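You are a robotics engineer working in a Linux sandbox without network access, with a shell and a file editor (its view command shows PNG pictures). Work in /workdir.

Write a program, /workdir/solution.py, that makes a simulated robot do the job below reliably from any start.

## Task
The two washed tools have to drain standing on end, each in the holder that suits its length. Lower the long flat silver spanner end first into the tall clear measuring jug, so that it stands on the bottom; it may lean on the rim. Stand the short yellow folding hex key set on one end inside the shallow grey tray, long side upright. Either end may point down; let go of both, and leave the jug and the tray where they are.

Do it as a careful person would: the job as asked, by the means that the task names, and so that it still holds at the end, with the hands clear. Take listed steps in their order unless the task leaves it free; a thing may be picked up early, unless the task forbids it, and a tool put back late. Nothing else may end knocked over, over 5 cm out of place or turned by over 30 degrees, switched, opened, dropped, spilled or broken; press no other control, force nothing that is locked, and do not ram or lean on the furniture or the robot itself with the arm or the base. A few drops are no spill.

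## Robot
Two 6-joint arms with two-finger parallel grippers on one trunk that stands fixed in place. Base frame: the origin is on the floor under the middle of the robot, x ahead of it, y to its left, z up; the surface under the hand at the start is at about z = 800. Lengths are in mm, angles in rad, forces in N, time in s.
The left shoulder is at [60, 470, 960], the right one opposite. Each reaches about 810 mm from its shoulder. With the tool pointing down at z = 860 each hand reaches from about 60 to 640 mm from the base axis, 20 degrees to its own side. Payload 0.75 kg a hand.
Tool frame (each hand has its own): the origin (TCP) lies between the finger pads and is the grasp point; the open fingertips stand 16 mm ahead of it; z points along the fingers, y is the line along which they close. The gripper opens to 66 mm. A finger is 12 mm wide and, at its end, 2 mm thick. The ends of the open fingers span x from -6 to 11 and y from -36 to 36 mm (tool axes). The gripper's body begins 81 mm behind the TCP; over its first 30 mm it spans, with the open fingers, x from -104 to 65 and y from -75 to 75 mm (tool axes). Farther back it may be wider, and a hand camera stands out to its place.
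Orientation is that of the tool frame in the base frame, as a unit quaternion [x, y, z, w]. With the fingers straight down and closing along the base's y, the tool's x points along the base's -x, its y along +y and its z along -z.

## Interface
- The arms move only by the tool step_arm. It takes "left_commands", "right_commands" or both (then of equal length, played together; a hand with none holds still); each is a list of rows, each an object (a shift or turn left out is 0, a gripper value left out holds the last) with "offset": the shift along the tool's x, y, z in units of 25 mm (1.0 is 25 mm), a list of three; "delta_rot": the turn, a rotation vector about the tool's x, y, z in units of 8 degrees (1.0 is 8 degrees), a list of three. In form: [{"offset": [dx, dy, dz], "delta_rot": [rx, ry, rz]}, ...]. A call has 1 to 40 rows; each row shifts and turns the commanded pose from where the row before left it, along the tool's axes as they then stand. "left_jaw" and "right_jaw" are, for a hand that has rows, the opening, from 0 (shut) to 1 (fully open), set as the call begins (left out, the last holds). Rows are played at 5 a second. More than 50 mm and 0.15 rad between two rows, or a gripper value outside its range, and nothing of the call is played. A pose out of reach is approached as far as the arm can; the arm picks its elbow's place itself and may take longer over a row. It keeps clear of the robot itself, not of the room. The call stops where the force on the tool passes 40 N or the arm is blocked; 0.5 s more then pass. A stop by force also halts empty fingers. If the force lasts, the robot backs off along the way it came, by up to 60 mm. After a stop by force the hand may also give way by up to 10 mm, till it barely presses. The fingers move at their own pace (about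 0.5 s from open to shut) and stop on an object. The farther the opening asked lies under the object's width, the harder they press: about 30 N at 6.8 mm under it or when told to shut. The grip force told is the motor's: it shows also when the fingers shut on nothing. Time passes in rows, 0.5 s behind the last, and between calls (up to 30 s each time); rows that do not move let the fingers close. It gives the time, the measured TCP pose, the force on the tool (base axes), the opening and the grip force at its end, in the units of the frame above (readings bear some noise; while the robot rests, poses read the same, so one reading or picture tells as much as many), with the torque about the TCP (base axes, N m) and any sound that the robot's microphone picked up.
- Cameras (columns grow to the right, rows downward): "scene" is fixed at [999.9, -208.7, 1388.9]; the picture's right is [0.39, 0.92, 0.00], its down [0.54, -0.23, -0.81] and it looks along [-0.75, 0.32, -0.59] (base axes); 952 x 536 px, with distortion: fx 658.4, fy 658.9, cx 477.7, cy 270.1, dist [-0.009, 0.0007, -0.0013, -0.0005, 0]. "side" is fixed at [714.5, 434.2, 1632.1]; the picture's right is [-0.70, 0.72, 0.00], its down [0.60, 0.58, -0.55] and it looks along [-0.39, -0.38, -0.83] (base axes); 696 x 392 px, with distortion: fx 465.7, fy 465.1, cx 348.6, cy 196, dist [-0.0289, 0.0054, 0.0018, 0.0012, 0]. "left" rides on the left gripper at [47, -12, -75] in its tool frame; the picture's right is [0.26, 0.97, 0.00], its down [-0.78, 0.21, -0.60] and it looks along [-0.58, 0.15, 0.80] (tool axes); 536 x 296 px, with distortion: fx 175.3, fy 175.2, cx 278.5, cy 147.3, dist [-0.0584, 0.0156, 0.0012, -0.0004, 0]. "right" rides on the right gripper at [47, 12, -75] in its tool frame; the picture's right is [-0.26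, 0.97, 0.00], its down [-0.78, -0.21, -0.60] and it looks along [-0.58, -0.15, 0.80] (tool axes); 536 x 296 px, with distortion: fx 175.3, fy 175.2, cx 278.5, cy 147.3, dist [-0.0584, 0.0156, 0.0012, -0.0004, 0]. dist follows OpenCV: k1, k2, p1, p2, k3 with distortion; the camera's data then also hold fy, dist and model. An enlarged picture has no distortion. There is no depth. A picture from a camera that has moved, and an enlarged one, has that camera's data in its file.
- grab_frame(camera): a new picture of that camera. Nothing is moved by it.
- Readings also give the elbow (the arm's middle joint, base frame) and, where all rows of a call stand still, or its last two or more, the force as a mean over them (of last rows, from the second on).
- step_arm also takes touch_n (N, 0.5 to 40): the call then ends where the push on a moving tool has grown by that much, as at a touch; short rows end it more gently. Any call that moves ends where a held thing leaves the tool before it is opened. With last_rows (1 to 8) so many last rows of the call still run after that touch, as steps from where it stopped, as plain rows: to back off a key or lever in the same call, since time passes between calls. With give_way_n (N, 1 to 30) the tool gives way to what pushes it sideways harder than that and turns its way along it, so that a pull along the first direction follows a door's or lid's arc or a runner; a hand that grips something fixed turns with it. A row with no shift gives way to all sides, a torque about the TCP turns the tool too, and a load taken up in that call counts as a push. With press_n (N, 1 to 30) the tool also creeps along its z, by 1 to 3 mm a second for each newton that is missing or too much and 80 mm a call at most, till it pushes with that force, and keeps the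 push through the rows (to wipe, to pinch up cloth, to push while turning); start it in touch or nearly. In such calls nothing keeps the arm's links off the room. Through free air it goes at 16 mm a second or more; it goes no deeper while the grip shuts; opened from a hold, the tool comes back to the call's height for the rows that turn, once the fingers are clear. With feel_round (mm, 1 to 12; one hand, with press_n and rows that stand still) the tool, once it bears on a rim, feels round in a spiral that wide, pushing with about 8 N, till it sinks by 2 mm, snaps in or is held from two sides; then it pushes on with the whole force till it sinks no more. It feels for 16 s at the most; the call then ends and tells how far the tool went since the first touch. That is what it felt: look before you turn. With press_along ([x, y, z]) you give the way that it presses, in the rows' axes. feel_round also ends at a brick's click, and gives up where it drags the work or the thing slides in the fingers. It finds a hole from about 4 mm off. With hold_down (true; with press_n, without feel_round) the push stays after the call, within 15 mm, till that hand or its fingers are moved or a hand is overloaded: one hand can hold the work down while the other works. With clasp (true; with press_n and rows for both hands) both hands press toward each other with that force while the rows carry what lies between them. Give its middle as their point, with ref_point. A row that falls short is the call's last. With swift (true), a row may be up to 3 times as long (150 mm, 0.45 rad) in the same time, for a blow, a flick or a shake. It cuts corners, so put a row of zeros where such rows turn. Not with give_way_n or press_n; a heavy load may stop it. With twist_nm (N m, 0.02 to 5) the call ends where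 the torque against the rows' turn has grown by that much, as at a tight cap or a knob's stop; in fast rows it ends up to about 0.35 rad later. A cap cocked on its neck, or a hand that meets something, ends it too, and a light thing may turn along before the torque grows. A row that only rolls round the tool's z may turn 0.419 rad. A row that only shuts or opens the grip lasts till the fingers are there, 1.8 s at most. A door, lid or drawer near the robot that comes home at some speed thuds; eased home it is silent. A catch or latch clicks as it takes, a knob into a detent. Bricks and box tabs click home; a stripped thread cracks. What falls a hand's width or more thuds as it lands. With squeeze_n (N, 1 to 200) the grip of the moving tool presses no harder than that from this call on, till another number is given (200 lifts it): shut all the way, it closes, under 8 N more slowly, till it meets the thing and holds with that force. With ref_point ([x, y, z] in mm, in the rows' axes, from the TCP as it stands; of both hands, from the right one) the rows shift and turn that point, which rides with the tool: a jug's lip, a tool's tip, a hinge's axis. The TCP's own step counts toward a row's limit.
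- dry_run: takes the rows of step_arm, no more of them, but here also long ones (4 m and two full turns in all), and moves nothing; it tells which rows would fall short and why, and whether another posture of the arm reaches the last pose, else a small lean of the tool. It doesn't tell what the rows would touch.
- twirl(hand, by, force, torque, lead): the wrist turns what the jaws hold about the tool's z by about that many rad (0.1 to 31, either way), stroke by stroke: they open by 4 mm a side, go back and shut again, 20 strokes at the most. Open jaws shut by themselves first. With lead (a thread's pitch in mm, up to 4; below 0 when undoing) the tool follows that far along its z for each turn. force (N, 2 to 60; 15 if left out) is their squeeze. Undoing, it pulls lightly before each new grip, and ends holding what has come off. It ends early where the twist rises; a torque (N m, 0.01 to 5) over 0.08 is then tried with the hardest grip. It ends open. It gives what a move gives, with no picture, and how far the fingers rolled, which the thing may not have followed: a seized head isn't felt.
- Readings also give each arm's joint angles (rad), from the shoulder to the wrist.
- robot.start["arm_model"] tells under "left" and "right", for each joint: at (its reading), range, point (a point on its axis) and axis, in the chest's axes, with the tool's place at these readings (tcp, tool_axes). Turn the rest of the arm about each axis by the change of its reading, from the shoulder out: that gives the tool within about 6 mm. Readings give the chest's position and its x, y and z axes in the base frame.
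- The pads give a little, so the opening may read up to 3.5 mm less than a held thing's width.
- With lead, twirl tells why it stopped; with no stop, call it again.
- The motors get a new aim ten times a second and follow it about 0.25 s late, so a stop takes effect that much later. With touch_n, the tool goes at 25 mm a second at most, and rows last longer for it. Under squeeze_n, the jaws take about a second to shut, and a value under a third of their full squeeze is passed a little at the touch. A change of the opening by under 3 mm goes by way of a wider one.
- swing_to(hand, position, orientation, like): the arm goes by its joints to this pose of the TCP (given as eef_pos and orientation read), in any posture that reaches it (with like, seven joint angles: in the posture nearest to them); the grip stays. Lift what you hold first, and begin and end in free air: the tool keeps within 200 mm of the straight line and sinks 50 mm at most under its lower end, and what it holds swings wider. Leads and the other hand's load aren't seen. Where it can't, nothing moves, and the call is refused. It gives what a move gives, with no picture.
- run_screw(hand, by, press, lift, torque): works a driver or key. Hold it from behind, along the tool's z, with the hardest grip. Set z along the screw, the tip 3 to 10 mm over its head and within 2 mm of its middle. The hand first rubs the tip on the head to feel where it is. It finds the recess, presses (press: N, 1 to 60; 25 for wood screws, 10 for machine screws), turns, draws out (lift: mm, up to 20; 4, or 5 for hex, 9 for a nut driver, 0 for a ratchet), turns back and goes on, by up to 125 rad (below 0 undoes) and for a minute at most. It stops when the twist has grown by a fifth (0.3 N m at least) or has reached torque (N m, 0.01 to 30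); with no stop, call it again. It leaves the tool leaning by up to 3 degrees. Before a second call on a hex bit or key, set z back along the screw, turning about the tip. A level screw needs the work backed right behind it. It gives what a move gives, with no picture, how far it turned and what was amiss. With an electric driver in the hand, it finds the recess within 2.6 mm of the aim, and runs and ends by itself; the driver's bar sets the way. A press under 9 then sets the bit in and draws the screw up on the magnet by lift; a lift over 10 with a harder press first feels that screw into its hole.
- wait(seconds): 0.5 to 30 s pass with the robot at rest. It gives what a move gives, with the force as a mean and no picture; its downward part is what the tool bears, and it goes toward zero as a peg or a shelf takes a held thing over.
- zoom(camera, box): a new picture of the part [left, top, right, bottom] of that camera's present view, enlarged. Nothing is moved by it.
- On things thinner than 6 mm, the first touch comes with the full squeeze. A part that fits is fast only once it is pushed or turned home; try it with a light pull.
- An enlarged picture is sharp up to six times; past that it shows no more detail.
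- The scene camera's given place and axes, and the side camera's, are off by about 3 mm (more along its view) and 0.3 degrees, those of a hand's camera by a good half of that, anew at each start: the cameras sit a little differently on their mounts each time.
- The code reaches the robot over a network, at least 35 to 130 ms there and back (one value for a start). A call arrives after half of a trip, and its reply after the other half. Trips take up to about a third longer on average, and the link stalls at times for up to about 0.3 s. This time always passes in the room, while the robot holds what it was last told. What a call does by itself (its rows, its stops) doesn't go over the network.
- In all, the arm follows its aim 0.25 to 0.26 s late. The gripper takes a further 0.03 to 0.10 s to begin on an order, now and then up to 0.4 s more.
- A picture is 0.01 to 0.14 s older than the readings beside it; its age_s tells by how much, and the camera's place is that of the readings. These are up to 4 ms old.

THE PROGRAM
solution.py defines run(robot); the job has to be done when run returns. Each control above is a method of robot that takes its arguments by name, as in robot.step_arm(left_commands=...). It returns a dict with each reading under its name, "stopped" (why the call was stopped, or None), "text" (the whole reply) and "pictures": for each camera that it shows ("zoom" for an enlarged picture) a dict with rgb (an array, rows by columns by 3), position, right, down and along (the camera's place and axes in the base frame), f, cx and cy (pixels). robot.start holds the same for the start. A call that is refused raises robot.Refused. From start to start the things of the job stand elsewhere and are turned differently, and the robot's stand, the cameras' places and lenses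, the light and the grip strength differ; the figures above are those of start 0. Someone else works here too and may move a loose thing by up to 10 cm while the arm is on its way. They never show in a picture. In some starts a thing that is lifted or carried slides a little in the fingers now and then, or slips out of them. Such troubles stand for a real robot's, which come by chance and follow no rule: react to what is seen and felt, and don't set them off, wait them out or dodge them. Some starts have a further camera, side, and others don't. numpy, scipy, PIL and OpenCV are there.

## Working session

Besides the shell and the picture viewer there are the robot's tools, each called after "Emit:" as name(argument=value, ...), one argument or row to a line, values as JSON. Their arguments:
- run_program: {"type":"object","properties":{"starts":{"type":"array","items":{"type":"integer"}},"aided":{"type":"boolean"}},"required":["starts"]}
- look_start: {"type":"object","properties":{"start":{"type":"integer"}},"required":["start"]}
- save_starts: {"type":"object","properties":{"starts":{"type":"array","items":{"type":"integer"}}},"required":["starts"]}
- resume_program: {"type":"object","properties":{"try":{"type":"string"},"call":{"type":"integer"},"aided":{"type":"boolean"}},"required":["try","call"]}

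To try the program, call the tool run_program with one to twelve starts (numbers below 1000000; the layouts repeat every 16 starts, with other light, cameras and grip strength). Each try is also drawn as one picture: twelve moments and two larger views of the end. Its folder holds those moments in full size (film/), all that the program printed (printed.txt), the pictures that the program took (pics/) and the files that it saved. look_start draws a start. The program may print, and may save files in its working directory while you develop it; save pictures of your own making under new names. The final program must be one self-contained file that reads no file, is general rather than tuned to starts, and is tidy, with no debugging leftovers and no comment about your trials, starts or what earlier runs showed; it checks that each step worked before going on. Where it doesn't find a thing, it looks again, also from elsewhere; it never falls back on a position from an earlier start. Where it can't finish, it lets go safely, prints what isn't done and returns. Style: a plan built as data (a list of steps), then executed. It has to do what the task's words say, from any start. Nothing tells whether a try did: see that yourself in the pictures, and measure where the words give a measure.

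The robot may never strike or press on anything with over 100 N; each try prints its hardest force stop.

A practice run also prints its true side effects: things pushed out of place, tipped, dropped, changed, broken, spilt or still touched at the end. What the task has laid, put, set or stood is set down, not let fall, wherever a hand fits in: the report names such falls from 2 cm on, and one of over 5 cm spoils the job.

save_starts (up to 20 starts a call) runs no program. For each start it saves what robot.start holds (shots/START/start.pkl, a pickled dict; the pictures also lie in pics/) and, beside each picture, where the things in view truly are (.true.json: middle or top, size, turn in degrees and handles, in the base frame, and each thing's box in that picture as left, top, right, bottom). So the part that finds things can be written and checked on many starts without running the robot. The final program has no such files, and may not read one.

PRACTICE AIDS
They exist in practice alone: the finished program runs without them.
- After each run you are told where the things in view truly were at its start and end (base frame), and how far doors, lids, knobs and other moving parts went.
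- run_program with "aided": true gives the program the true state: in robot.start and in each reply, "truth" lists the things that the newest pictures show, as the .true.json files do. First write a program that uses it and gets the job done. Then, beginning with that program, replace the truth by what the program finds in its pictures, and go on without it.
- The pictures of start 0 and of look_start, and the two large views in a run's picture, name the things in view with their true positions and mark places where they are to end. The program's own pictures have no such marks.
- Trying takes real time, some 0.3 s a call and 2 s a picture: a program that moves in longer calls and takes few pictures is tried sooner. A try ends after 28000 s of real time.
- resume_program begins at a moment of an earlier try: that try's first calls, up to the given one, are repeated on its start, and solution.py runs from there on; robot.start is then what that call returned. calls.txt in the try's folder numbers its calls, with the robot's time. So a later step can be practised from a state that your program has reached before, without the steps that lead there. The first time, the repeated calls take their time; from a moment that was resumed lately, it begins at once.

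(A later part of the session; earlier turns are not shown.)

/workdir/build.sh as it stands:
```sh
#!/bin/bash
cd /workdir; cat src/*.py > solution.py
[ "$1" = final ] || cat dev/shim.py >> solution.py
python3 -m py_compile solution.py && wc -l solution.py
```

Emit:
run_program(
  starts=[206,207,208,209,210,211,212,213,214,215],
)

```text
start 206: the program ran to its end; ended at 132 s after 83 calls; force stops 0; side effects: none; picture: runs/027_start206/film.png
truly, at the start (base frame, mm): spanner middle [318.0, -200.0, 805.0], turned -126.0 degrees; jug top [519.0, -45.0, 804.0], turned 13.0 degrees; hex key set middle [492.0, 299.0, 814.0], turned 179.0 degrees; clip tray top [381.0, 144.0, 804.0], turned 96.0 degrees; measuring jug middle [533.0, -42.0, 872.0], turned 13.0 degrees; hose clips tray middle [381.0, 144.0, 822.0], turned 96.0 degrees; test front clamp lever middle [595.0, 50.0, 851.0], turned to 42.0 degrees (shut 0.0, open 42.0); test front clamp arm middle [637.0, 50.0, 845.0], turned to 80.0 degrees (shut 0.0, open 80.0); loose bypass pump outlet elbow middle [553.0, 321.0, 851.0], turned to 0.0 degrees (shut 0.0, open -90.0); pressure switch pump middle [614.0, -341.0, 847.0], turned -90.0 degrees; loose switch pump outlet elbow middle [553.0, -414.0, 851.0], turned to 0.0 degrees (shut 0.0, open -90.0); black pump lead middle [692.0, -247.0, 806.0]; red pump lead middle [689.0, -253.0, 806.0]
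truly, at the end (base frame, mm): spanner middle [524.0, -22.0, 900.0], turned 73.0 degrees; jug top [521.0, -44.0, 804.0], turned 15.0 degrees; hex key set middle [387.0, 144.0, 856.0], turned -12.0 degrees; clip tray top [381.0, 144.0, 804.0], turned 96.0 degrees; hose clips tray middle [381.0, 144.0, 822.0], turned 96.0 degrees
truly, parts that move: test front clamp lever turns from 0 (shut) to 42 (open) degrees: 42 at the start, 42 to 42 on the way, 42 at the end; test front clamp arm turns from 0 (shut) to 80 (open) degrees: 80 at the start, 80 to 80 on the way, 80 at the end; loose bypass pump outlet elbow turns from 0 (shut) to -90 (open) degrees: 0 at the start, 0 to 0 on the way, -0 at the end; loose switch pump outlet elbow turns from 0 (shut) to -90 (open) degrees: 0 at the start, 0 to 0 on the way, 0 at the end; loose switch pump inlet elbow turns from 0 (shut) to -90 (open) degrees: 0 at the start, 0 to 0 on the way, 0 at the end; test rear clamp arm turns from 0 (shut) to 80 (open) degrees: 80 at the start, 80 to 80 on the way, 80 at the end; test rear clamp lever turns from 0 (shut) to 42 (open) degrees: 42 at the start, 42 to 42 on the way, 42 at the end; vacuum gauge needle turns from -122 (shut) to 122 (open) degrees: -120 at the start, -120 to -120 on the way, -120 at the end
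Done: stand the spanner in the jug.
Done: stand the hex key set in the tray.

start 207: the program ran to its end; ended at 194 s after 111 calls; force stops 0; side effects: none; picture: runs/027_start207/film.png
truly, at the start (base frame, mm): spanner middle [300.0, -171.0, 805.0], turned 90.0 degrees; jug top [484.0, 7.0, 804.0], turned 169.0 degrees; hex key set middle [280.0, 283.0, 814.0], turned -107.0 degrees; clip tray top [441.0, 159.0, 804.0], turned 87.0 degrees; measuring jug middle [470.0, 10.0, 872.0], turned 169.0 degrees; hose clips tray middle [441.0, 159.0, 822.0], turned 87.0 degrees; loose bypass pump outlet elbow middle [553.0, 321.0, 851.0], turned to 0.0 degrees (shut 0.0, open -90.0); test front clamp lever middle [595.0, 50.0, 851.0], turned to 42.0 degrees (shut 0.0, open 42.0); bypass pump middle [615.0, 405.0, 847.0], turned -90.0 degrees; test front clamp arm middle [637.0, 50.0, 845.0], turned to 80.0 degrees (shut 0.0, open 80.0); loose bypass pump inlet elbow middle [677.0, 321.0, 851.0], turned to 0.0 degrees (shut 0.0, open -90.0)
truly, at the end (base frame, mm): spanner middle [495.0, -11.0, 900.0], turned -65.0 degrees; jug top [484.0, 8.0, 804.0], turned 170.0 degrees; hex key set middle [446.0, 157.0, 856.0], turned 140.0 degrees; clip tray top [441.0, 159.0, 804.0], turned 87.0 degrees
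truly, parts that move: loose bypass pump outlet elbow turns from 0 (shut) to -90 (open) degrees: 0 at the start, 0 to 0 on the way, 0 at the end; test front clamp lever turns from 0 (shut) to 42 (open) degrees: 42 at the start, 42 to 42 on the way, 42 at the end; test front clamp arm turns from 0 (shut) to 80 (open) degrees: 80 at the start, 80 to 80 on the way, 80 at the end; loose bypass pump inlet elbow turns from 0 (shut) to -90 (open) degrees: 0 at the start, 0 to 0 on the way, 0 at the end; loose switch pump outlet elbow turns from 0 (shut) to -90 (open) degrees: 0 at the start, 0 to 0 on the way, 0 at the end; test rear clamp arm turns from 0 (shut) to 80 (open) degrees: 80 at the start, 80 to 80 on the way, 80 at the end; test rear clamp lever turns from 0 (shut) to 42 (open) degrees: 42 at the start, 42 to 42 on the way, 42 at the end
hex key set, straddle tool: the hand's camera does not show the hex key set
Done: stand the spanner in the jug.
Done: stand the hex key set in the tray.

start 208: the program ran to its end; ended at 201 s after 114 calls; force stops 0; side effects: none; picture: runs/027_start208/film.png
truly, at the start (base frame, mm): spanner middle [419.0, -162.0, 805.0], turned -169.0 degrees; jug top [458.0, 32.0, 804.0], turned 162.0 degrees; hex key set middle [470.0, 345.0, 814.0], turned 66.0 degrees; clip tray top [400.0, 196.0, 804.0], turned -87.0 degrees; measuring jug middle [444.0, 36.0, 872.0], turned 162.0 degrees; hose clips tray middle [400.0, 196.0, 822.0], turned -87.0 degrees; loose bypass pump outlet elbow middle [553.0, 371.0, 851.0], turned to 0.0 degrees (shut 0.0, open -90.0); test front clamp lever middle [595.0, 100.0, 851.0], turned to 42.0 degrees (shut 0.0, open 42.0); bypass pump middle [615.0, 455.0, 847.0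], turned -90.0 degrees; loose bypass pump inlet elbow middle [677.0, 371.0, 851.0], turned to 0.0 degrees (shut 0.0, open -90.0); test front clamp arm middle [637.0, 100.0, 845.0], turned to 80.0 degrees (shut 0.0, open 80.0)
truly, at the end (base frame, mm): spanner middle [463.0, 52.0, 900.0], turned 88.0 degrees; jug top [458.0, 31.0, 804.0], turned 162.0 degrees; hex key set middle [429.0, 195.0, 856.0], turned 173.0 degrees; clip tray top [400.0, 196.0, 804.0], turned -87.0 degrees; hose clips tray middle [400.0, 196.0, 822.0], turned -87.0 degrees
truly, parts that move: loose bypass pump outlet elbow turns from 0 (shut) to -90 (open) degrees: 0 at the start, 0 to 0 on the way, 0 at the end; test front clamp lever turns from 0 (shut) to 42 (open) degrees: 42 at the start, 42 to 42 on the way, 42 at the end; loose bypass pump inlet elbow turns from 0 (shut) to -90 (open) degrees: 0 at the start, 0 to 0 on the way, 0 at the end; test front clamp arm turns from 0 (shut) to 80 (open) degrees: 80 at the start, 80 to 80 on the way, 80 at the end; loose switch pump outlet elbow turns from 0 (shut) to -90 (open) degrees: 0 at the start, 0 to 0 on the way, 0 at the end; loose switch pump inlet elbow turns from 0 (shut) to -90 (open) degrees: 0 at the start, 0 to 0 on the way, 0 at the end; test rear clamp arm turns from 0 (shut) to 80 (open) degrees: 80 at the start, 80 to 80 on the way, 80 at the end; test rear clamp lever turns from 0 (shut) to 42 (open) degrees: 42 at the start, 42 to 42 on the way, 42 at the end
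spanner, reach for tool: the hand's camera does not show the spanner
spanner, lift tool: the spanner has left the fingers
Done: stand the spanner in the jug.
Done: stand the hex key set in the tray.

start 209: the program ran to its end; ended at 601 s after 250 calls; force stops 0; side effects: none; picture: runs/027_start209/film.png
truly, at the start (base frame, mm): spanner middle [416.0, -227.0, 805.0], turned -2.0 degrees; jug top [396.0, -20.0, 804.0], turned -177.0 degrees; hex key set middle [356.0, 390.0, 814.0], turned -62.0 degrees; clip tray top [315.0, 220.0, 804.0], turned 172.0 degrees; measuring jug middle [381.0, -21.0, 872.0], turned -177.0 degrees; loose bypass pump outlet elbow middle [553.0, 321.0, 851.0], turned to 0.0 degrees (shut 0.0, open -90.0); bypass pump middle [615.0, 405.0, 847.0], turned -90.0 degrees; hose clips tray middle [315.0, 220.0, 822.0], turned 172.0 degrees; loose bypass pump inlet elbow middle [677.0, 321.0, 851.0], turned to 0.0 degrees (shut 0.0, open -90.0); test front clamp lever middle [595.0, 50.0, 851.0], turned to 42.0 degrees (shut 0.0, open 42.0); bay five pump connector middle [490.0, 649.0, 807.0], turned -13.0 degrees; test front clamp arm middle [637.0, 50.0, 845.0], turned to 80.0 degrees (shut 0.0, open 80.0); red pump lead middle [689.0, 482.0, 806.0]; red pump lead middle [377.0, 671.0, 806.0]; black pump lead middle [692.0, 488.0, 806.0]; black pump lead middle [383.0, 675.0, 806.0]
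truly, at the end (base frame, mm): spanner middle [402.0, -3.0, 899.0], turned -99.0 degrees; jug top [396.0, -22.0, 804.0], turned -177.0 degrees; hex key set middle [326.0, 266.0, 846.0], turned -98.0 degrees; clip tray top [322.0, 229.0, 804.0], turned 173.0 degrees; hose clips tray middle [322.0, 229.0, 822.0], turned 173.0 degrees
truly, parts that move: loose bypass pump outlet elbow turns from 0 (shut) to -90 (open) degrees: 0 at the start, 0 to 0 on the way, 0 at the end; loose bypass pump inlet elbow turns from 0 (shut) to -90 (open) degrees: 0 at the start, 0 to 0 on the way, 0 at the end; test front clamp lever turns from 0 (shut) to 42 (open) degrees: 42 at the start, 42 to 42 on the way, 42 at the end; test front clamp arm turns from 0 (shut) to 80 (open) degrees: 80 at the start, 80 to 80 on the way, 80 at the end; loose switch pump outlet elbow turns from 0 (shut) to -90 (open) degrees: 0 at the start, 0 to 0 on the way, 0 at the end; loose switch pump inlet elbow turns from 0 (shut) to -90 (open) degrees: 0 at the start, 0 to 0 on the way, 0 at the end; test rear clamp arm turns from 0 (shut) to 80 (open) degrees: 80 at the start, 80 to 80 on the way, 80 at the end; test rear clamp lever turns from 0 (shut) to 42 (open) degrees: 42 at the start, 42 to 42 on the way, 42 at the end
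hex key set, check standing: the hex key set is not seen standing in the tray
hex key set, reach for tool: the hand's camera does not show the hex key set
hex key set, straddle tool: the hand's camera does not show the hex key set
hex key set, carry to holder: stopped in row 12 (left hand): the held thing left the tool; the commanded pose is now the measured one
hex key set, reach for tool: the hex key set seems to have been moved
hex key set, reach for tool: the hand's camera does not show the hex key set
hex key set, reach for tool: the hand's camera does not show the hex key set
hex key set, reach for tool: the hand's camera does not show the hex key set
Done: stand the spanner in the jug.
NOT done: stand the hex key set in the tray.

start 210: the program ran to its end; ended at 167 s after 94 calls; force stops 0; side effects: none; picture: runs/027_start210/film.png
truly, at the start (base frame, mm): spanner middle [362.0, -323.0, 805.0], turned -140.0 degrees; jug top [362.0, -59.0, 804.0], turned -19.0 degrees; hex key set middle [303.0, 308.0, 814.0], turned 84.0 degrees; clip tray top [307.0, 165.0, 804.0], turned -102.0 degrees; measuring jug middle [376.0, -64.0, 872.0], turned -19.0 degrees; hose clips tray middle [307.0, 165.0, 822.0], turned -102.0 degrees; test front clamp lever middle [545.0, 0.0, 851.0], turned to 42.0 degrees (shut 0.0, open 42.0); loose bypass pump outlet elbow middle [503.0, 271.0, 851.0], turned to 0.0 degrees (shut 0.0, open -90.0); test front clamp arm middle [587.0, 0.0, 845.0], turned to 80.0 degrees (shut 0.0, open 80.0); bypass pump middle [565.0, 355.0, 847.0], turned -90.0 degrees; loose bypass pump inlet elbow middle [627.0, 271.0, 851.0], turned to 0.0 degrees (shut 0.0, open -90.0); pressure switch pump middle [564.0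, -391.0, 847.0], turned -90.0 degrees; black pump lead middle [642.0, -297.0, 806.0]; red pump lead middle [639.0, -303.0, 806.0]; test rear clamp arm middle [733.0, 0.0, 845.0], turned to 80.0 degrees (shut 0.0, open 80.0); loose switch pump outlet elbow middle [503.0, -464.0, 851.0], turned to 0.0 degrees (shut 0.0, open -90.0)
truly, at the end (base frame, mm): spanner middle [364.0, -41.0, 900.0], turned 78.0 degrees; jug top [361.0, -63.0, 804.0], turned -18.0 degrees; hex key set middle [318.0, 165.0, 856.0], turned 52.0 degrees; clip tray top [307.0, 165.0, 804.0], turned -102.0 degrees; hose clips tray middle [307.0, 165.0, 822.0], turned -102.0 degrees; measuring jug middle [375.0, -67.0, 872.0], turned -18.0 degrees
truly, parts that move: test front clamp lever turns from 0 (shut) to 42 (open) degrees: 42 at the start, 42 to 42 on the way, 42 at the end; loose bypass pump outlet elbow turns from 0 (shut) to -90 (open) degrees: 0 at the start, 0 to 0 on the way, 0 at the end; test front clamp arm turns from 0 (shut) to 80 (open) degrees: 80 at the start, 80 to 80 on the way, 80 at the end; loose bypass pump inlet elbow turns from 0 (shut) to -90 (open) degrees: 0 at the start, 0 to 0 on the way, 0 at the end; test rear clamp arm turns from 0 (shut) to 80 (open) degrees: 80 at the start, 80 to 80 on the way, 80 at the end; loose switch pump outlet elbow turns from 0 (shut) to -90 (open) degrees: 0 at the start, 0 to 0 on the way, 0 at the end; loose switch pump inlet elbow turns from 0 (shut) to -90 (open) degrees: 0 at the start, 0 to 0 on the way, 0 at the end; test rear clamp lever turns from 0 (shut) to 42 (open) degrees: 42 at the start, 42 to 42 on the way, 42 at the end
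hex key set, reach for tool: the hex key set seems to have been moved
Done: stand the spanner in the jug.
Done: stand the hex key set in the tray.

start 211: the program ran to its end; ended at 164 s after 97 calls; force stops 0; side effects: none; picture: runs/027_start211/film.png
truly, at the start (base frame, mm): spanner middle [349.0, -171.0, 805.0], turned 3.0 degrees; jug top [396.0, -32.0, 804.0], turned -178.0 degrees; hex key set middle [494.0, 260.0, 814.0], turned 0.0 degrees; clip tray top [492.0, 136.0, 804.0], turned -93.0 degrees; measuring jug middle [381.0, -33.0, 872.0], turned -178.0 degrees; loose bypass pump outlet elbow middle [553.0, 321.0, 851.0], turned to 0.0 degrees (shut 0.0, open -90.0); hose clips tray middle [492.0, 136.0, 822.0], turned -93.0 degrees; bypass pump middle [615.0, 405.0, 847.0], turned -90.0 degrees; test front clamp lever middle [595.0, 50.0, 851.0], turned to 42.0 degrees (shut 0.0, open 42.0); loose bypass pump inlet elbow middle [677.0, 321.0, 851.0], turned to 0.0 degrees (shut 0.0, open -90.0); test front clamp arm middle [637.0, 50.0, 845.0], turned to 80.0 degrees (shut 0.0, open 80.0); loose bypass pump connector middle [723.0, 358.0, 807.0], turned -86.0 degrees; pressure switch pump middle [614.0, -341.0, 847.0], turned -90.0 degrees; red pump lead middle [689.0, 482.0, 806.0]; black pump lead middle [692.0, 488.0, 806.0]; loose switch pump outlet elbow middle [553.0, -414.0, 851.0], turned to 0.0 degrees (shut 0.0, open -90.0)
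truly, at the end (base frame, mm): spanner middle [402.0, -14.0, 899.0], turned -113.0 degrees; jug top [395.0, -34.0, 804.0], turned -178.0 degrees; hex key set middle [494.0, 132.0, 856.0], turned -27.0 degrees; clip tray top [492.0, 136.0, 804.0], turned -93.0 degrees
truly, parts that move: loose bypass pump outlet elbow turns from 0 (shut) to -90 (open) degrees: 0 at the start, 0 to 0 on the way, 0 at the end; test front clamp lever turns from 0 (shut) to 42 (open) degrees: 42 at the start, 42 to 42 on the way, 42 at the end; loose bypass pump inlet elbow turns from 0 (shut) to -90 (open) degrees: 0 at the start, 0 to 0 on the way, 0 at the end; test front clamp arm turns from 0 (shut) to 80 (open) degrees: 80 at the start, 80 to 80 on the way, 80 at the end; loose switch pump outlet elbow turns from 0 (shut) to -90 (open) degrees: 0 at the start, 0 to 0 on the way, 0 at the end; test rear clamp arm turns from 0 (shut) to 80 (open) degrees: 80 at the start, 80 to 80 on the way, 80 at the end; test rear clamp lever turns from 0 (shut) to 42 (open) degrees: 42 at the start, 42 to 42 on the way, 42 at the end
spanner, reach for tool: the spanner seems to have been moved
Done: stand the spanner in the jug.
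Done: stand the hex key set in the tray.

start 212: the program ran to its end; ended at 132 s after 83 calls; force stops 0; side effects: none; picture: runs/027_start212/film.png
truly, at the start (base frame, mm): spanner middle [374.0, -237.0, 805.0], turned -21.0 degrees; jug top [547.0, -64.0, 804.0], turned 152.0 degrees; hex key set middle [358.0, 322.0, 814.0], turned 51.0 degrees; clip tray top [475.0, 143.0, 804.0], turned 85.0 degrees; measuring jug middle [534.0, -57.0, 872.0], turned 152.0 degrees; hose clips tray middle [475.0, 143.0, 822.0], turned 85.0 degrees; test front clamp lever middle [595.0, 50.0, 851.0], turned to 42.0 degrees (shut 0.0, open 42.0); test front clamp arm middle [637.0, 50.0, 845.0], turned to 80.0 degrees (shut 0.0, open 80.0); loose bypass pump outlet elbow middle [553.0, 321.0, 851.0], turned to 0.0 degrees (shut 0.0, open -90.0); pressure switch pump middle [614.0, -341.0, 847.0], turned -90.0 degrees; loose switch pump outlet elbow middle [553.0, -414.0, 851.0], turned to 0.0 degrees (shut 0.0, open -90.0); long brass hose barb middle [546.0, -443.0, 851.0], turned 90.0 degrees; black pump lead middle [692.0, -247.0, 806.0]; red pump lead middle [689.0, -253.0, 806.0]
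truly, at the end (base frame, mm): spanner middle [565.0, -55.0, 900.0], turned 19.0 degrees; jug top [546.0, -64.0, 804.0], turned 152.0 degrees; hex key set middle [477.0, 154.0, 856.0], turned 110.0 degrees; clip tray top [475.0, 143.0, 804.0], turned 85.0 degrees
truly, parts that move: test front clamp lever turns from 0 (shut) to 42 (open) degrees: 42 at the start, 42 to 42 on the way, 42 at the end; test front clamp arm turns from 0 (shut) to 80 (open) degrees: 80 at the start, 80 to 80 on the way, 80 at the end; loose bypass pump outlet elbow turns from 0 (shut) to -90 (open) degrees: 0 at the start, 0 to 0 on the way, 0 at the end; loose switch pump outlet elbow turns from 0 (shut) to -90 (open) degrees: 0 at the start, 0 to 0 on the way, 0 at the end; loose switch pump inlet elbow turns from 0 (shut) to -90 (open) degrees: 0 at the start, 0 to 0 on the way, 0 at the end; test rear clamp arm turns from 0 (shut) to 80 (open) degrees: 80 at the start, 80 to 80 on the way, 80 at the end; test rear clamp lever turns from 0 (shut) to 42 (open) degrees: 42 at the start, 42 to 42 on the way, 42 at the end; vacuum gauge needle turns from -122 (shut) to 122 (open) degrees: -120 at the start, -120 to -120 on the way, -120 at the end
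Done: stand the spanner in the jug.
Done: stand the hex key set in the tray.

start 213: the program ran to its end; ended at 175 s after 101 calls; force stops 0; side effects: none; picture: runs/027_start213/film.png
truly, at the start (base frame, mm): spanner middle [338.0, -180.0, 805.0], turned 107.0 degrees; jug top [490.0, 160.0, 804.0], turned 61.0 degrees; hex key set middle [398.0, 349.0, 814.0], turned -95.0 degrees; clip tray top [331.0, 197.0, 804.0], turned 179.0 degrees; loose bypass pump outlet elbow middle [553.0, 371.0, 851.0], turned to 0.0 degrees (shut 0.0, open -90.0); bypass pump middle [615.0, 455.0, 847.0], turned -90.0 degrees; measuring jug middle [497.0, 173.0, 872.0], turned 61.0 degrees; hose clips tray middle [331.0, 197.0, 822.0], turned 179.0 degrees; loose bypass pump inlet elbow middle [677.0, 371.0, 851.0], turned to 0.0 degrees (shut 0.0, open -90.0); test front clamp lever middle [595.0, 100.0, 851.0], turned to 42.0 degrees (shut 0.0, open 42.0); bay five pump connector middle [490.0, 699.0, 807.0], turned -13.0 degrees; test front clamp arm middle [637.0, 100.0, 845.0], turned to 80.0 degrees (shut 0.0, open 80.0); red pump lead middle [689.0, 532.0, 806.0]; red pump lead middle [377.0, 721.0, 806.0]; black pump lead middle [383.0, 725.0, 806.0]; loose bypass pump connector middle [723.0, 408.0, 807.0], turned -86.0 degrees
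truly, at the end (base frame, mm): spanner middle [506.0, 154.0, 901.0], turned -33.0 degrees; jug top [488.0, 162.0, 804.0], turned 61.0 degrees; hex key set middle [340.0, 194.0, 856.0], turned 170.0 degrees; clip tray top [331.0, 197.0, 804.0], turned 179.0 degrees; hose clips tray middle [331.0, 197.0, 822.0], turned 179.0 degrees
truly, parts that move: loose bypass pump outlet elbow turns from 0 (shut) to -90 (open) degrees: 0 at the start, 0 to 0 on the way, 0 at the end; loose bypass pump inlet elbow turns from 0 (shut) to -90 (open) degrees: 0 at the start, 0 to 0 on the way, 0 at the end; test front clamp lever turns from 0 (shut) to 42 (open) degrees: 42 at the start, 42 to 42 on the way, 42 at the end; test front clamp arm turns from 0 (shut) to 80 (open) degrees: 80 at the start, 80 to 80 on the way, 80 at the end; loose switch pump outlet elbow turns from 0 (shut) to -90 (open) degrees: 0 at the start, 0 to 0 on the way, 0 at the end; loose switch pump inlet elbow turns from 0 (shut) to -90 (open) degrees: 0 at the start, 0 to 0 on the way, 0 at the end; test rear clamp arm turns from 0 (shut) to 80 (open) degrees: 80 at the start, 80 to 80 on the way, 80 at the end; test rear clamp lever turns from 0 (shut) to 42 (open) degrees: 42 at the start, 42 to 42 on the way, 42 at the end
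spanner, reach for tool: the spanner seems to have been moved
Done: stand the spanner in the jug.
Done: stand the hex key set in the tray.

start 214: the program ran to its end; ended at 213 s after 125 calls; force stops 0; side effects: none; picture: runs/027_start214/film.png
truly, at the start (base frame, mm): spanner middle [494.0, -114.0, 805.0], turned 2.0 degrees; jug top [415.0, 43.0, 804.0], turned 156.0 degrees; hex key set middle [288.0, 297.0, 814.0], turned 78.0 degrees; clip tray top [553.0, 249.0, 804.0], turned -146.0 degrees; measuring jug middle [402.0, 49.0, 872.0], turned 156.0 degrees; loose bypass pump outlet elbow middle [553.0, 371.0, 851.0], turned to 0.0 degrees (shut 0.0, open -90.0); hose clips tray middle [553.0, 249.0, 822.0], turned -146.0 degrees; bypass pump middle [615.0, 455.0, 847.0], turned -90.0 degrees; test front clamp lever middle [595.0, 100.0, 851.0], turned to 42.0 degrees (shut 0.0, open 42.0); loose bypass pump inlet elbow middle [677.0, 371.0, 851.0], turned to 0.0 degrees (shut 0.0, open -90.0); test front clamp arm middle [637.0, 100.0, 845.0], turned to 80.0 degrees (shut 0.0, open 80.0); loose bypass pump connector middle [723.0, 408.0, 807.0], turned -86.0 degrees; pressure switch pump middle [614.0, -291.0, 847.0], turned -90.0 degrees; loose switch pump outlet elbow middle [553.0, -364.0, 851.0], turned to 0.0 degrees (shut 0.0, open -90.0); red pump lead middle [689.0, 532.0, 806.0]; black pump lead middle [692.0, -197.0, 806.0]
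truly, at the end (base frame, mm): spanner middle [437.0, 41.0, 899.0], turned -155.0 degrees; jug top [415.0, 43.0, 804.0], turned 156.0 degrees; hex key set middle [562.0, 249.0, 856.0], turned 15.0 degrees; clip tray top [553.0, 249.0, 804.0], turned -146.0 degrees
truly, parts that move: loose bypass pump outlet elbow turns from 0 (shut) to -90 (open) degrees: 0 at the start, 0 to 0 on the way, 0 at the end; test front clamp lever turns from 0 (shut) to 42 (open) degrees: 42 at the start, 42 to 42 on the way, 42 at the end; loose bypass pump inlet elbow turns from 0 (shut) to -90 (open) degrees: 0 at the start, 0 to 0 on the way, 0 at the end; test front clamp arm turns from 0 (shut) to 80 (open) degrees: 80 at the start, 80 to 80 on the way, 80 at the end; loose switch pump outlet elbow turns from 0 (shut) to -90 (open) degrees: 0 at the start, 0 to 0 on the way, 0 at the end; test rear clamp arm turns from 0 (shut) to 80 (open) degrees: 80 at the start, 80 to 80 on the way, 80 at the end; loose switch pump inlet elbow turns from 0 (shut) to -90 (open) degrees: 0 at the start, 0 to 0 on the way, 0 at the end; test rear clamp lever turns from 0 (shut) to 42 (open) degrees: 42 at the start, 42 to 42 on the way, 42 at the end
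hex key set, lift tool: stopped in row 7 (left hand): the held thing left the tool; the commanded pose is now the measured one
hex key set, straddle tool: the hand's camera does not show the hex key set
Done: stand the spanner in the jug.
Done: stand the hex key set in the tray.

start 215: the program ran to its end; ended at 132 s after 86 calls; force stops 0; side effects: none; picture: runs/027_start215/film.png
truly, at the start (base frame, mm): spanner middle [326.0, -226.0, 805.0], turned 35.0 degrees; jug top [478.0, -19.0, 804.0], turned 156.0 degrees; hex key set middle [433.0, 368.0, 814.0], turned 165.0 degrees; clip tray top [525.0, 170.0, 804.0], turned 71.0 degrees; measuring jug middle [465.0, -13.0, 872.0], turned 156.0 degrees; loose bypass pump outlet elbow middle [553.0, 321.0, 851.0], turned to 0.0 degrees (shut 0.0, open -90.0); test front clamp lever middle [595.0, 50.0, 851.0], turned to 42.0 degrees (shut 0.0, open 42.0); hose clips tray middle [525.0, 170.0, 822.0], turned 71.0 degrees; test front clamp arm middle [637.0, 50.0, 845.0], turned to 80.0 degrees (shut 0.0, open 80.0); bypass pump middle [615.0, 405.0, 847.0], turned -90.0 degrees; loose bypass pump inlet elbow middle [677.0, 321.0, 851.0], turned to 0.0 degrees (shut 0.0, open -90.0); pressure switch pump middle [614.0, -341.0, 847.0], turned -90.0 degrees; black pump lead middle [692.0, -247.0, 806.0]; red pump lead middle [689.0, -253.0, 806.0]; loose switch pump outlet elbow middle [553.0, -414.0, 851.0], turned to 0.0 degrees (shut 0.0, open -90.0); long brass hose barb middle [546.0, -443.0, 851.0], turned 90.0 degrees
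truly, at the end (base frame, mm): spanner middle [481.0, 4.0, 899.0], turned -112.0 degrees; jug top [477.0, -18.0, 804.0], turned 157.0 degrees; hex key set middle [526.0, 167.0, 856.0], turned -84.0 degrees; clip tray top [525.0, 170.0, 804.0], turned 71.0 degrees
truly, parts that move: loose bypass pump outlet elbow turns from 0 (shut) to -90 (open) degrees: 0 at the start, 0 to 0 on the way, 0 at the end; test front clamp lever turns from 0 (shut) to 42 (open) degrees: 42 at the start, 42 to 42 on the way, 42 at the end; test front clamp arm turns from 0 (shut) to 80 (open) degrees: 80 at the start, 80 to 80 on the way, 80 at the end; loose bypass pump inlet elbow turns from 0 (shut) to -90 (open) degrees: 0 at the start, 0 to 0 on the way, 0 at the end; loose switch pump outlet elbow turns from 0 (shut) to -90 (open) degrees: 0 at the start, 0 to 0 on the way, 0 at the end; loose switch pump inlet elbow turns from 0 (shut) to -90 (open) degrees: 0 at the start, 0 to 0 on the way, 0 at the end; test rear clamp arm turns from 0 (shut) to 80 (open) degrees: 80 at the start, 80 to 80 on the way, 80 at the end; test rear clamp lever turns from 0 (shut) to 42 (open) degrees: 42 at the start, 42 to 42 on the way, 42 at the end
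Done: stand the spanner in the jug.
Done: stand the hex key set in the tray.
```

View /workdir/runs/027_start209/film.png

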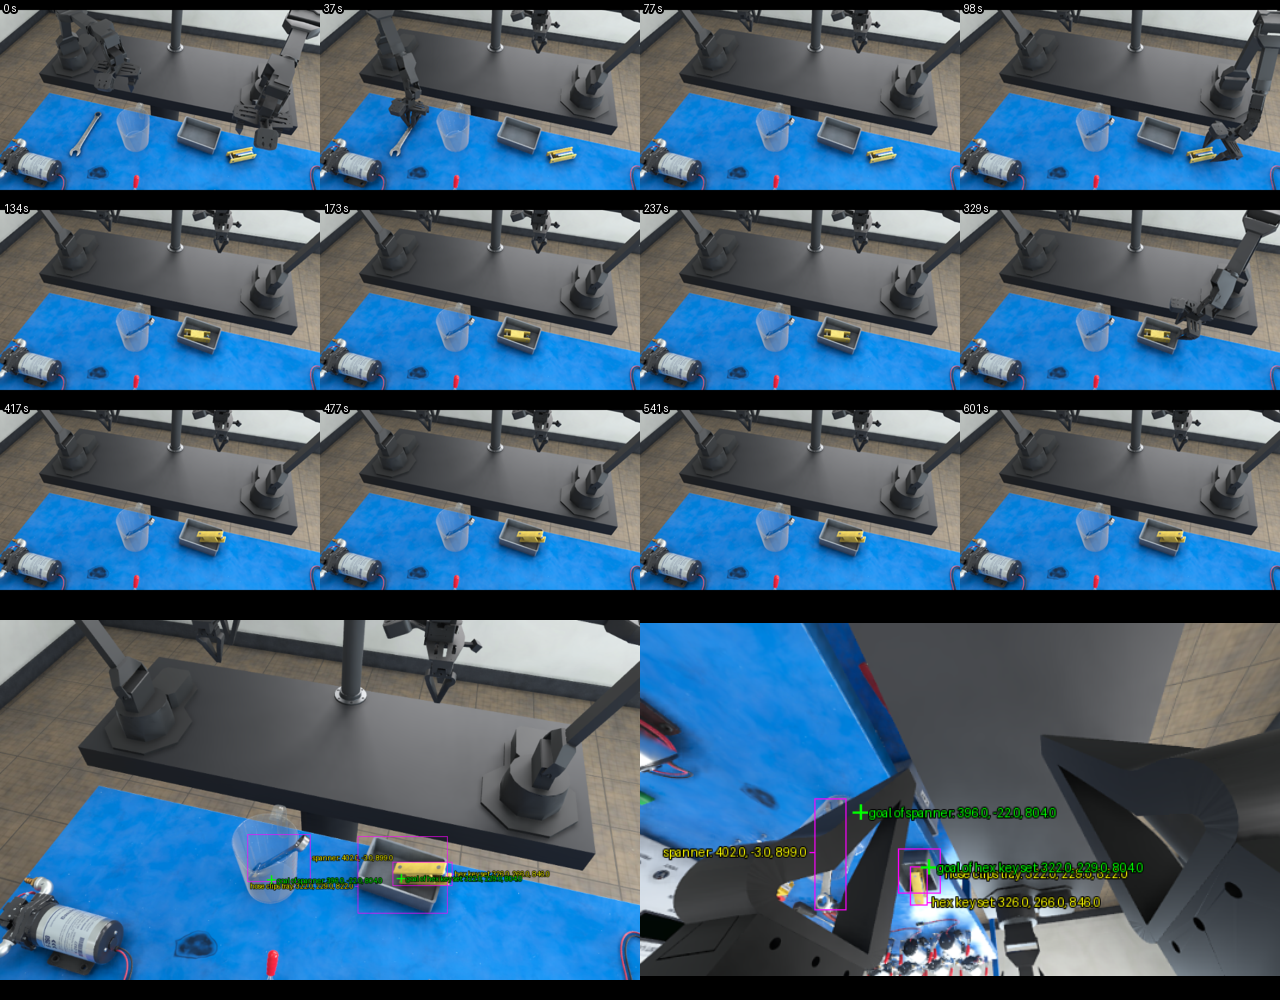

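```bash
cd /workdir; ls runs/027_start209; ls runs/027_start209/pics | wc -l; head -c 2500 runs/027_start209/calls.txt; cat dev/ev.py | head -40; cat dev/resume.sh
```

```text
calls.txt
film
film.png
pics
printed.txt
solution.py
244
1 4.1 s step_arm
2 8.5 s step_arm
3 8.6 s grab_frame
4 8.7 s grab_frame
5 11.2 s zoom
6 12.2 s zoom
7 14.4 s zoom
8 16.3 s zoom
9 26.1 s step_arm
10 26.2 s grab_frame
11 27.6 s step_arm
12 28.6 s step_arm
13 28.6 s grab_frame
14 29.9 s step_arm
15 31.5 s step_arm
16 33.0 s step_arm
17 33.1 s grab_frame
18 36.0 s step_arm
19 37.2 s step_arm
20 39.2 s step_arm
21 39.2 s grab_frame
22 48.6 s step_arm
23 48.6 s grab_frame
24 48.9 s grab_frame
25 48.9 s grab_frame
26 49.0 s zoom
27 50.4 s step_arm
28 50.4 s grab_frame
29 53.3 s step_arm
30 54.4 s step_arm
31 54.5 s grab_frame
32 55.7 s step_arm
33 55.7 s grab_frame
34 57.9 s step_arm
35 59.4 s step_arm
36 61.0 s step_arm
37 62.5 s step_arm
38 62.6 s grab_frame
39 64.6 s step_arm
40 66.8 s step_arm
41 69.0 s step_arm
42 76.9 s step_arm
43 77.0 s grab_frame
44 77.1 s grab_frame
45 77.2 s zoom
46 80.3 s grab_frame
47 80.4 s grab_frame
48 81.7 s zoom
49 83.3 s zoom
50 92.7 s step_arm
51 92.7 s grab_frame
52 94.0 s step_arm
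53 94.8 s step_arm
54 94.8 s grab_frame
55 96.7 s step_arm
56 97.7 s step_arm
57 97.8 s grab_frame
58 100.5 s step_arm
59 101.2 s step_arm
60 103.2 s step_arm
61 103.2 s grab_frame
62 112.2 s step_arm
63 112.3 s grab_frame
64 112.4 s grab_frame
65 112.5 s grab_frame
66 112.6 s zoom
67 112.9 s zoom
68 113.1 s zoom
69 114.1 s step_arm
70 114.2 s grab_frame
71 115.4 s step_arm
72 115.5 s grab_frame
73 116.9 s step_arm
74 116.9 s grab_frame
75 118.7 s step_arm
76 120.2 s step_arm
77 120.3 s grab_frame
78 122.5 s step_arm
79 124.6 s step_arm
80 125.4 s step_arm
81 133.9 s step_arm
82 133.9 s grab_frame
83 134.0 s grab_frame
84 134.1 s zoom
85 135.9 s zoom
86 140.9 s step_arm
87 140.9 s grab_frame
88 141.0 s zoom
89 145.5 s step_arm
90 148.3 s step_arm
91 148.3 s grab_frame
92 148.4 s zoom
93 152.8 s step_arm
94 155.6 s step_arm
95 155.7 s grab_frame
96 155.7 s zoom
97 159.9 s step_arm
98 164.2 s step_arm
99 164.2 s grab_frame
100 164.3 s zoom
101 170.2 s step_arm
102 171.8 s wait
103 172.5 s step_arm
104 173.3 s step_arm
105 173.3 s grab_frame
106 173.4 s grab_frame
107 175.4 s zoom
108 176.4 s zoom
109 181.6 s grab_frame
110 181.7 s grab_frame
111 191.5 s step_arm
112 191.5 s grab_frame
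113 200.8 s step_arm
114 204.0 s step_arm
115 204.0 s grab_frame
116 212.2 s step_arm
117 218.4 s step_arm
118 218.4 s grab_frame
119 220.1 s wait
120 220.9 s step_arm
121 223.2 s step_arm
122 224.0 s step_arm
123 227.6 s step_arm
124 227.7 s grab_frame
125 227.8 s grab_frame
126 229.2 s zoom
127 230.4 s zoom
128 236.from notes import *
# event log: steps, setbacks, true places whenever they change
L=load(sys.argv[1]);a,b=(int(sys.argv[2]),int(sys.argv[3])) if len(sys.argv)>3 else (0,9999)
last={}
starts={}
for t in L['trace']: starts.setdefault(t['first']+1,[]).append(t)
notes={}
for i,n in enumerate(L['notes']): notes.setdefault(n['call'],[]).append((i,n))
for i,(n,k,r) in enumerate(L['log'],1):
    out=[]
    for t in starts.get(i,[]): out.append(f"== {t['step']} {t.get('costs','')} {t['hold'] and t['hold'][0]} {t.get('setback','')[:60]}")
    if n=='step_arm':
        s='left' if 'left_commands' in k else 'right'
        out.append(f"{i} t{r['time']:.0f} {s[0]} {len(k[s+'_commands'])}r{' press' if 'press_n' in k else ''} {np.round(r[s+'_eef_pos']).astype(int)} F{np.round(r[s+'_force']).astype(int)} g{r[s+'_finger_gap']} {(r['stopped'] or '')[:50]}")
    ch=[]
    for name,x in tr(r).items():
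        if name in('spanner','jug','hex key set','clip tray'):
            p=np.array([*(x.get('centre') or x['top']),x['yaw'],x.get('tilt',0)])
            if name in last and abs(p-last[name]).max()>2.5: ch.append(f"{name[:4]}{p.astype(int)}");last[name]=p
            last.setdefault(name,p)
    if ch: out.append(f"   {i} true "+' '.join(ch))
    for j,m in notes.get(i,[]):
        d=m['fitted'][:3,3]-m['guess'][:3,3]
        out.append(f"   {i} #{j} {m['camera'][:2]} {m['thing'][:4]} {m['support']:.2f}/{m['seen']:.2f} d{d.round(0).astype(int)} r{np.degrees(apart(m['guess'],m['fitted'])[1]):.0f}")
    if a<=i<=b and out: print('\n'.join(out))
#!/bin/bash
# usage: resume.sh RUN 'python lines that define plan from rig, bench, jobs'
cd /workdir; ./build.sh
cat >> solution.py <<EOT

def _run(robot):
    robot.start = dict(robot.start, **$(cat /tmp/$1.txt), pictures=robot._r.grab_frame(camera='scene')['pictures'])
    rig = Rig(robot); bench = Bench(rig)
    jobs = [Job(rig, bench, SPANNER, JUG), Job(rig, bench, HEX_KEY_SET, TRAY)]
    $2
    execute(plan, rig); print([job.done for job in jobs])
EOT
```

```bash
cd /workdir; ./build.sh; ls runs/027_start209/pics | sed -n 30,75p | tr '\n' ' '
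```

```text
1532 solution.py
029_right.png 030_scene.json 030_scene.png 031_side.json 031_side.png 032_zoom.json 032_zoom.png 034_right.json 034_right.png 038_right.json 038_right.png 040_right.json 040_right.png 046_right.json 046_right.png 053_scene.json 053_scene.png 054_side.json 054_side.png 055_zoom.json 055_zoom.png 056_scene.json 056_scene.png 057_side.json 057_side.png 058_zoom.json 058_zoom.png 059_zoom.json 059_zoom.png 062_left.json 062_left.png 065_left.json 065_left.png 069_left.json 069_left.png 074_left.json 074_left.png 077_left.json 077_left.png 078_scene.json 078_scene.png 079_side.json 079_side.png 080_zoom.json 080_zoom.png 081_zoom.json 
```

Emit:
run_program(
  starts=[209],
  aided=true,
)

```text
start 209: the program ran to its end; ended at 265 s after 155 calls; force stops 0; side effects: none; picture: runs/028_start209/film.png
truly, at the start (base frame, mm): spanner middle [416.0, -227.0, 805.0], turned -2.0 degrees; jug top [396.0, -20.0, 804.0], turned -177.0 degrees; hex key set middle [356.0, 390.0, 814.0], turned -62.0 degrees; clip tray top [315.0, 220.0, 804.0], turned 172.0 degrees; measuring jug middle [381.0, -21.0, 872.0], turned -177.0 degrees; loose bypass pump outlet elbow middle [553.0, 321.0, 851.0], turned to 0.0 degrees (shut 0.0, open -90.0); bypass pump middle [615.0, 405.0, 847.0], turned -90.0 degrees; hose clips tray middle [315.0, 220.0, 822.0], turned 172.0 degrees; loose bypass pump inlet elbow middle [677.0, 321.0, 851.0], turned to 0.0 degrees (shut 0.0, open -90.0); test front clamp lever middle [595.0, 50.0, 851.0], turned to 42.0 degrees (shut 0.0, open 42.0); bay five pump connector middle [490.0, 649.0, 807.0], turned -13.0 degrees; test front clamp arm middle [637.0, 50.0, 845.0], turned to 80.0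 degrees (shut 0.0, open 80.0); red pump lead middle [689.0, 482.0, 806.0]; red pump lead middle [377.0, 671.0, 806.0]; black pump lead middle [692.0, 488.0, 806.0]; black pump lead middle [383.0, 675.0, 806.0]
truly, at the end (base frame, mm): spanner middle [392.0, -1.0, 900.0], turned 115.0 degrees; jug top [398.0, -22.0, 804.0], turned -176.0 degrees; hex key set middle [320.0, 216.0, 856.0], turned 166.0 degrees; clip tray top [315.0, 220.0, 804.0], turned 172.0 degrees; hose clips tray middle [315.0, 220.0, 822.0], turned 172.0 degrees
truly, parts that move: loose bypass pump outlet elbow turns from 0 (shut) to -90 (open) degrees: 0 at the start, 0 to 0 on the way, 0 at the end; loose bypass pump inlet elbow turns from 0 (shut) to -90 (open) degrees: 0 at the start, 0 to 0 on the way, 0 at the end; test front clamp lever turns from 0 (shut) to 42 (open) degrees: 42 at the start, 42 to 42 on the way, 42 at the end; test front clamp arm turns from 0 (shut) to 80 (open) degrees: 80 at the start, 80 to 80 on the way, 80 at the end; loose switch pump outlet elbow turns from 0 (shut) to -90 (open) degrees: 0 at the start, 0 to 0 on the way, 0 at the end; loose switch pump inlet elbow turns from 0 (shut) to -90 (open) degrees: 0 at the start, 0 to 0 on the way, 0 at the end; test rear clamp arm turns from 0 (shut) to 80 (open) degrees: 80 at the start, 80 to 80 on the way, 80 at the end; test rear clamp lever turns from 0 (shut) to 42 (open) degrees: 42 at the start, 42 to 42 on the way, 42 at the end
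call 20 spanner, lift tool: the spanner has left the fingers
call 83 hex key set, lift tool: the hex key set has slid down to the fingertips
call 111 hex key set, lift tool: the hex key set has left the fingers
Done: stand the spanner in the jug.
Done: stand the hex key set in the tray.
```

```bash
cd /workdir; ls runs/027_start209/pics/*.png | sed 's/.*\///' | sed -n 26,50p | tr '\n' ' '; cat mont.py; cat runs/027_start209/pics/077_left.json | head -c 900; ls runs/027_start209/film
```

```text
056_scene.png 057_side.png 058_zoom.png 059_zoom.png 062_left.png 065_left.png 069_left.png 074_left.png 077_left.png 078_scene.png 079_side.png 080_zoom.png 081_zoom.png 082_zoom.png 084_left.png 086_left.png 088_left.png 092_left.png 099_scene.png 100_side.png 101_zoom.png 102_zoom.png 104_left.png 105_zoom.png 109_left.png import sys
from PIL import Image
def mont(files,out,cols=2,w=None):
    ims=[Image.open(f).convert('RGB') if isinstance(f,str) else Image.fromarray(f) for f in files]
    if w: ims=[i.resize((w,int(i.height*w/i.width)),Image.LANCZOS) for i in ims]
    W=max(i.width for i in ims);H=max(i.height for i in ims)
    rows=(len(ims)+cols-1)//cols
    m=Image.new('RGB',(W*cols,H*rows))
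    for k,i in enumerate(ims): m.paste(i,((k%cols)*W,(k//cols)*H))
    m.save(out)
if __name__=='__main__':
    mont(sys.argv[4:],sys.argv[1],int(sys.argv[2]),int(sys.argv[3]) or None)
{"position": [325.3, 272.8, 1042.6], "right": [-0.9447, -0.2635, 0.195], "down": [-0.3169, 0.8862, -0.338], "along": [-0.0838, -0.3811, -0.9207], "f": 175.3, "cx": 278.5, "cy": 147.3, "fy": 175.2, "dist": [-0.0584, 0.0156, 0.0012, -0.0004, 0], "model": "radial", "age_s": 0.029}00_0s.png
01_37s.png
02_77s.png
03_98s.png
04_134s.png
05_173s.png
06_237s.png
07_329s.png
08_417s.png
09_477s.png
10_541s.png
11_601s.png
```

```bash
cd /workdir; P=runs/027_start209/pics; python3 mont.py pics/a.png 3 536 $P/069_left.png $P/074_left.png $P/077_left.png $P/078_scene.png $P/082_zoom.png $P/084_left.png $P/086_left.png $P/088_left.png $P/092_left.png
```

```text
(no output)
```

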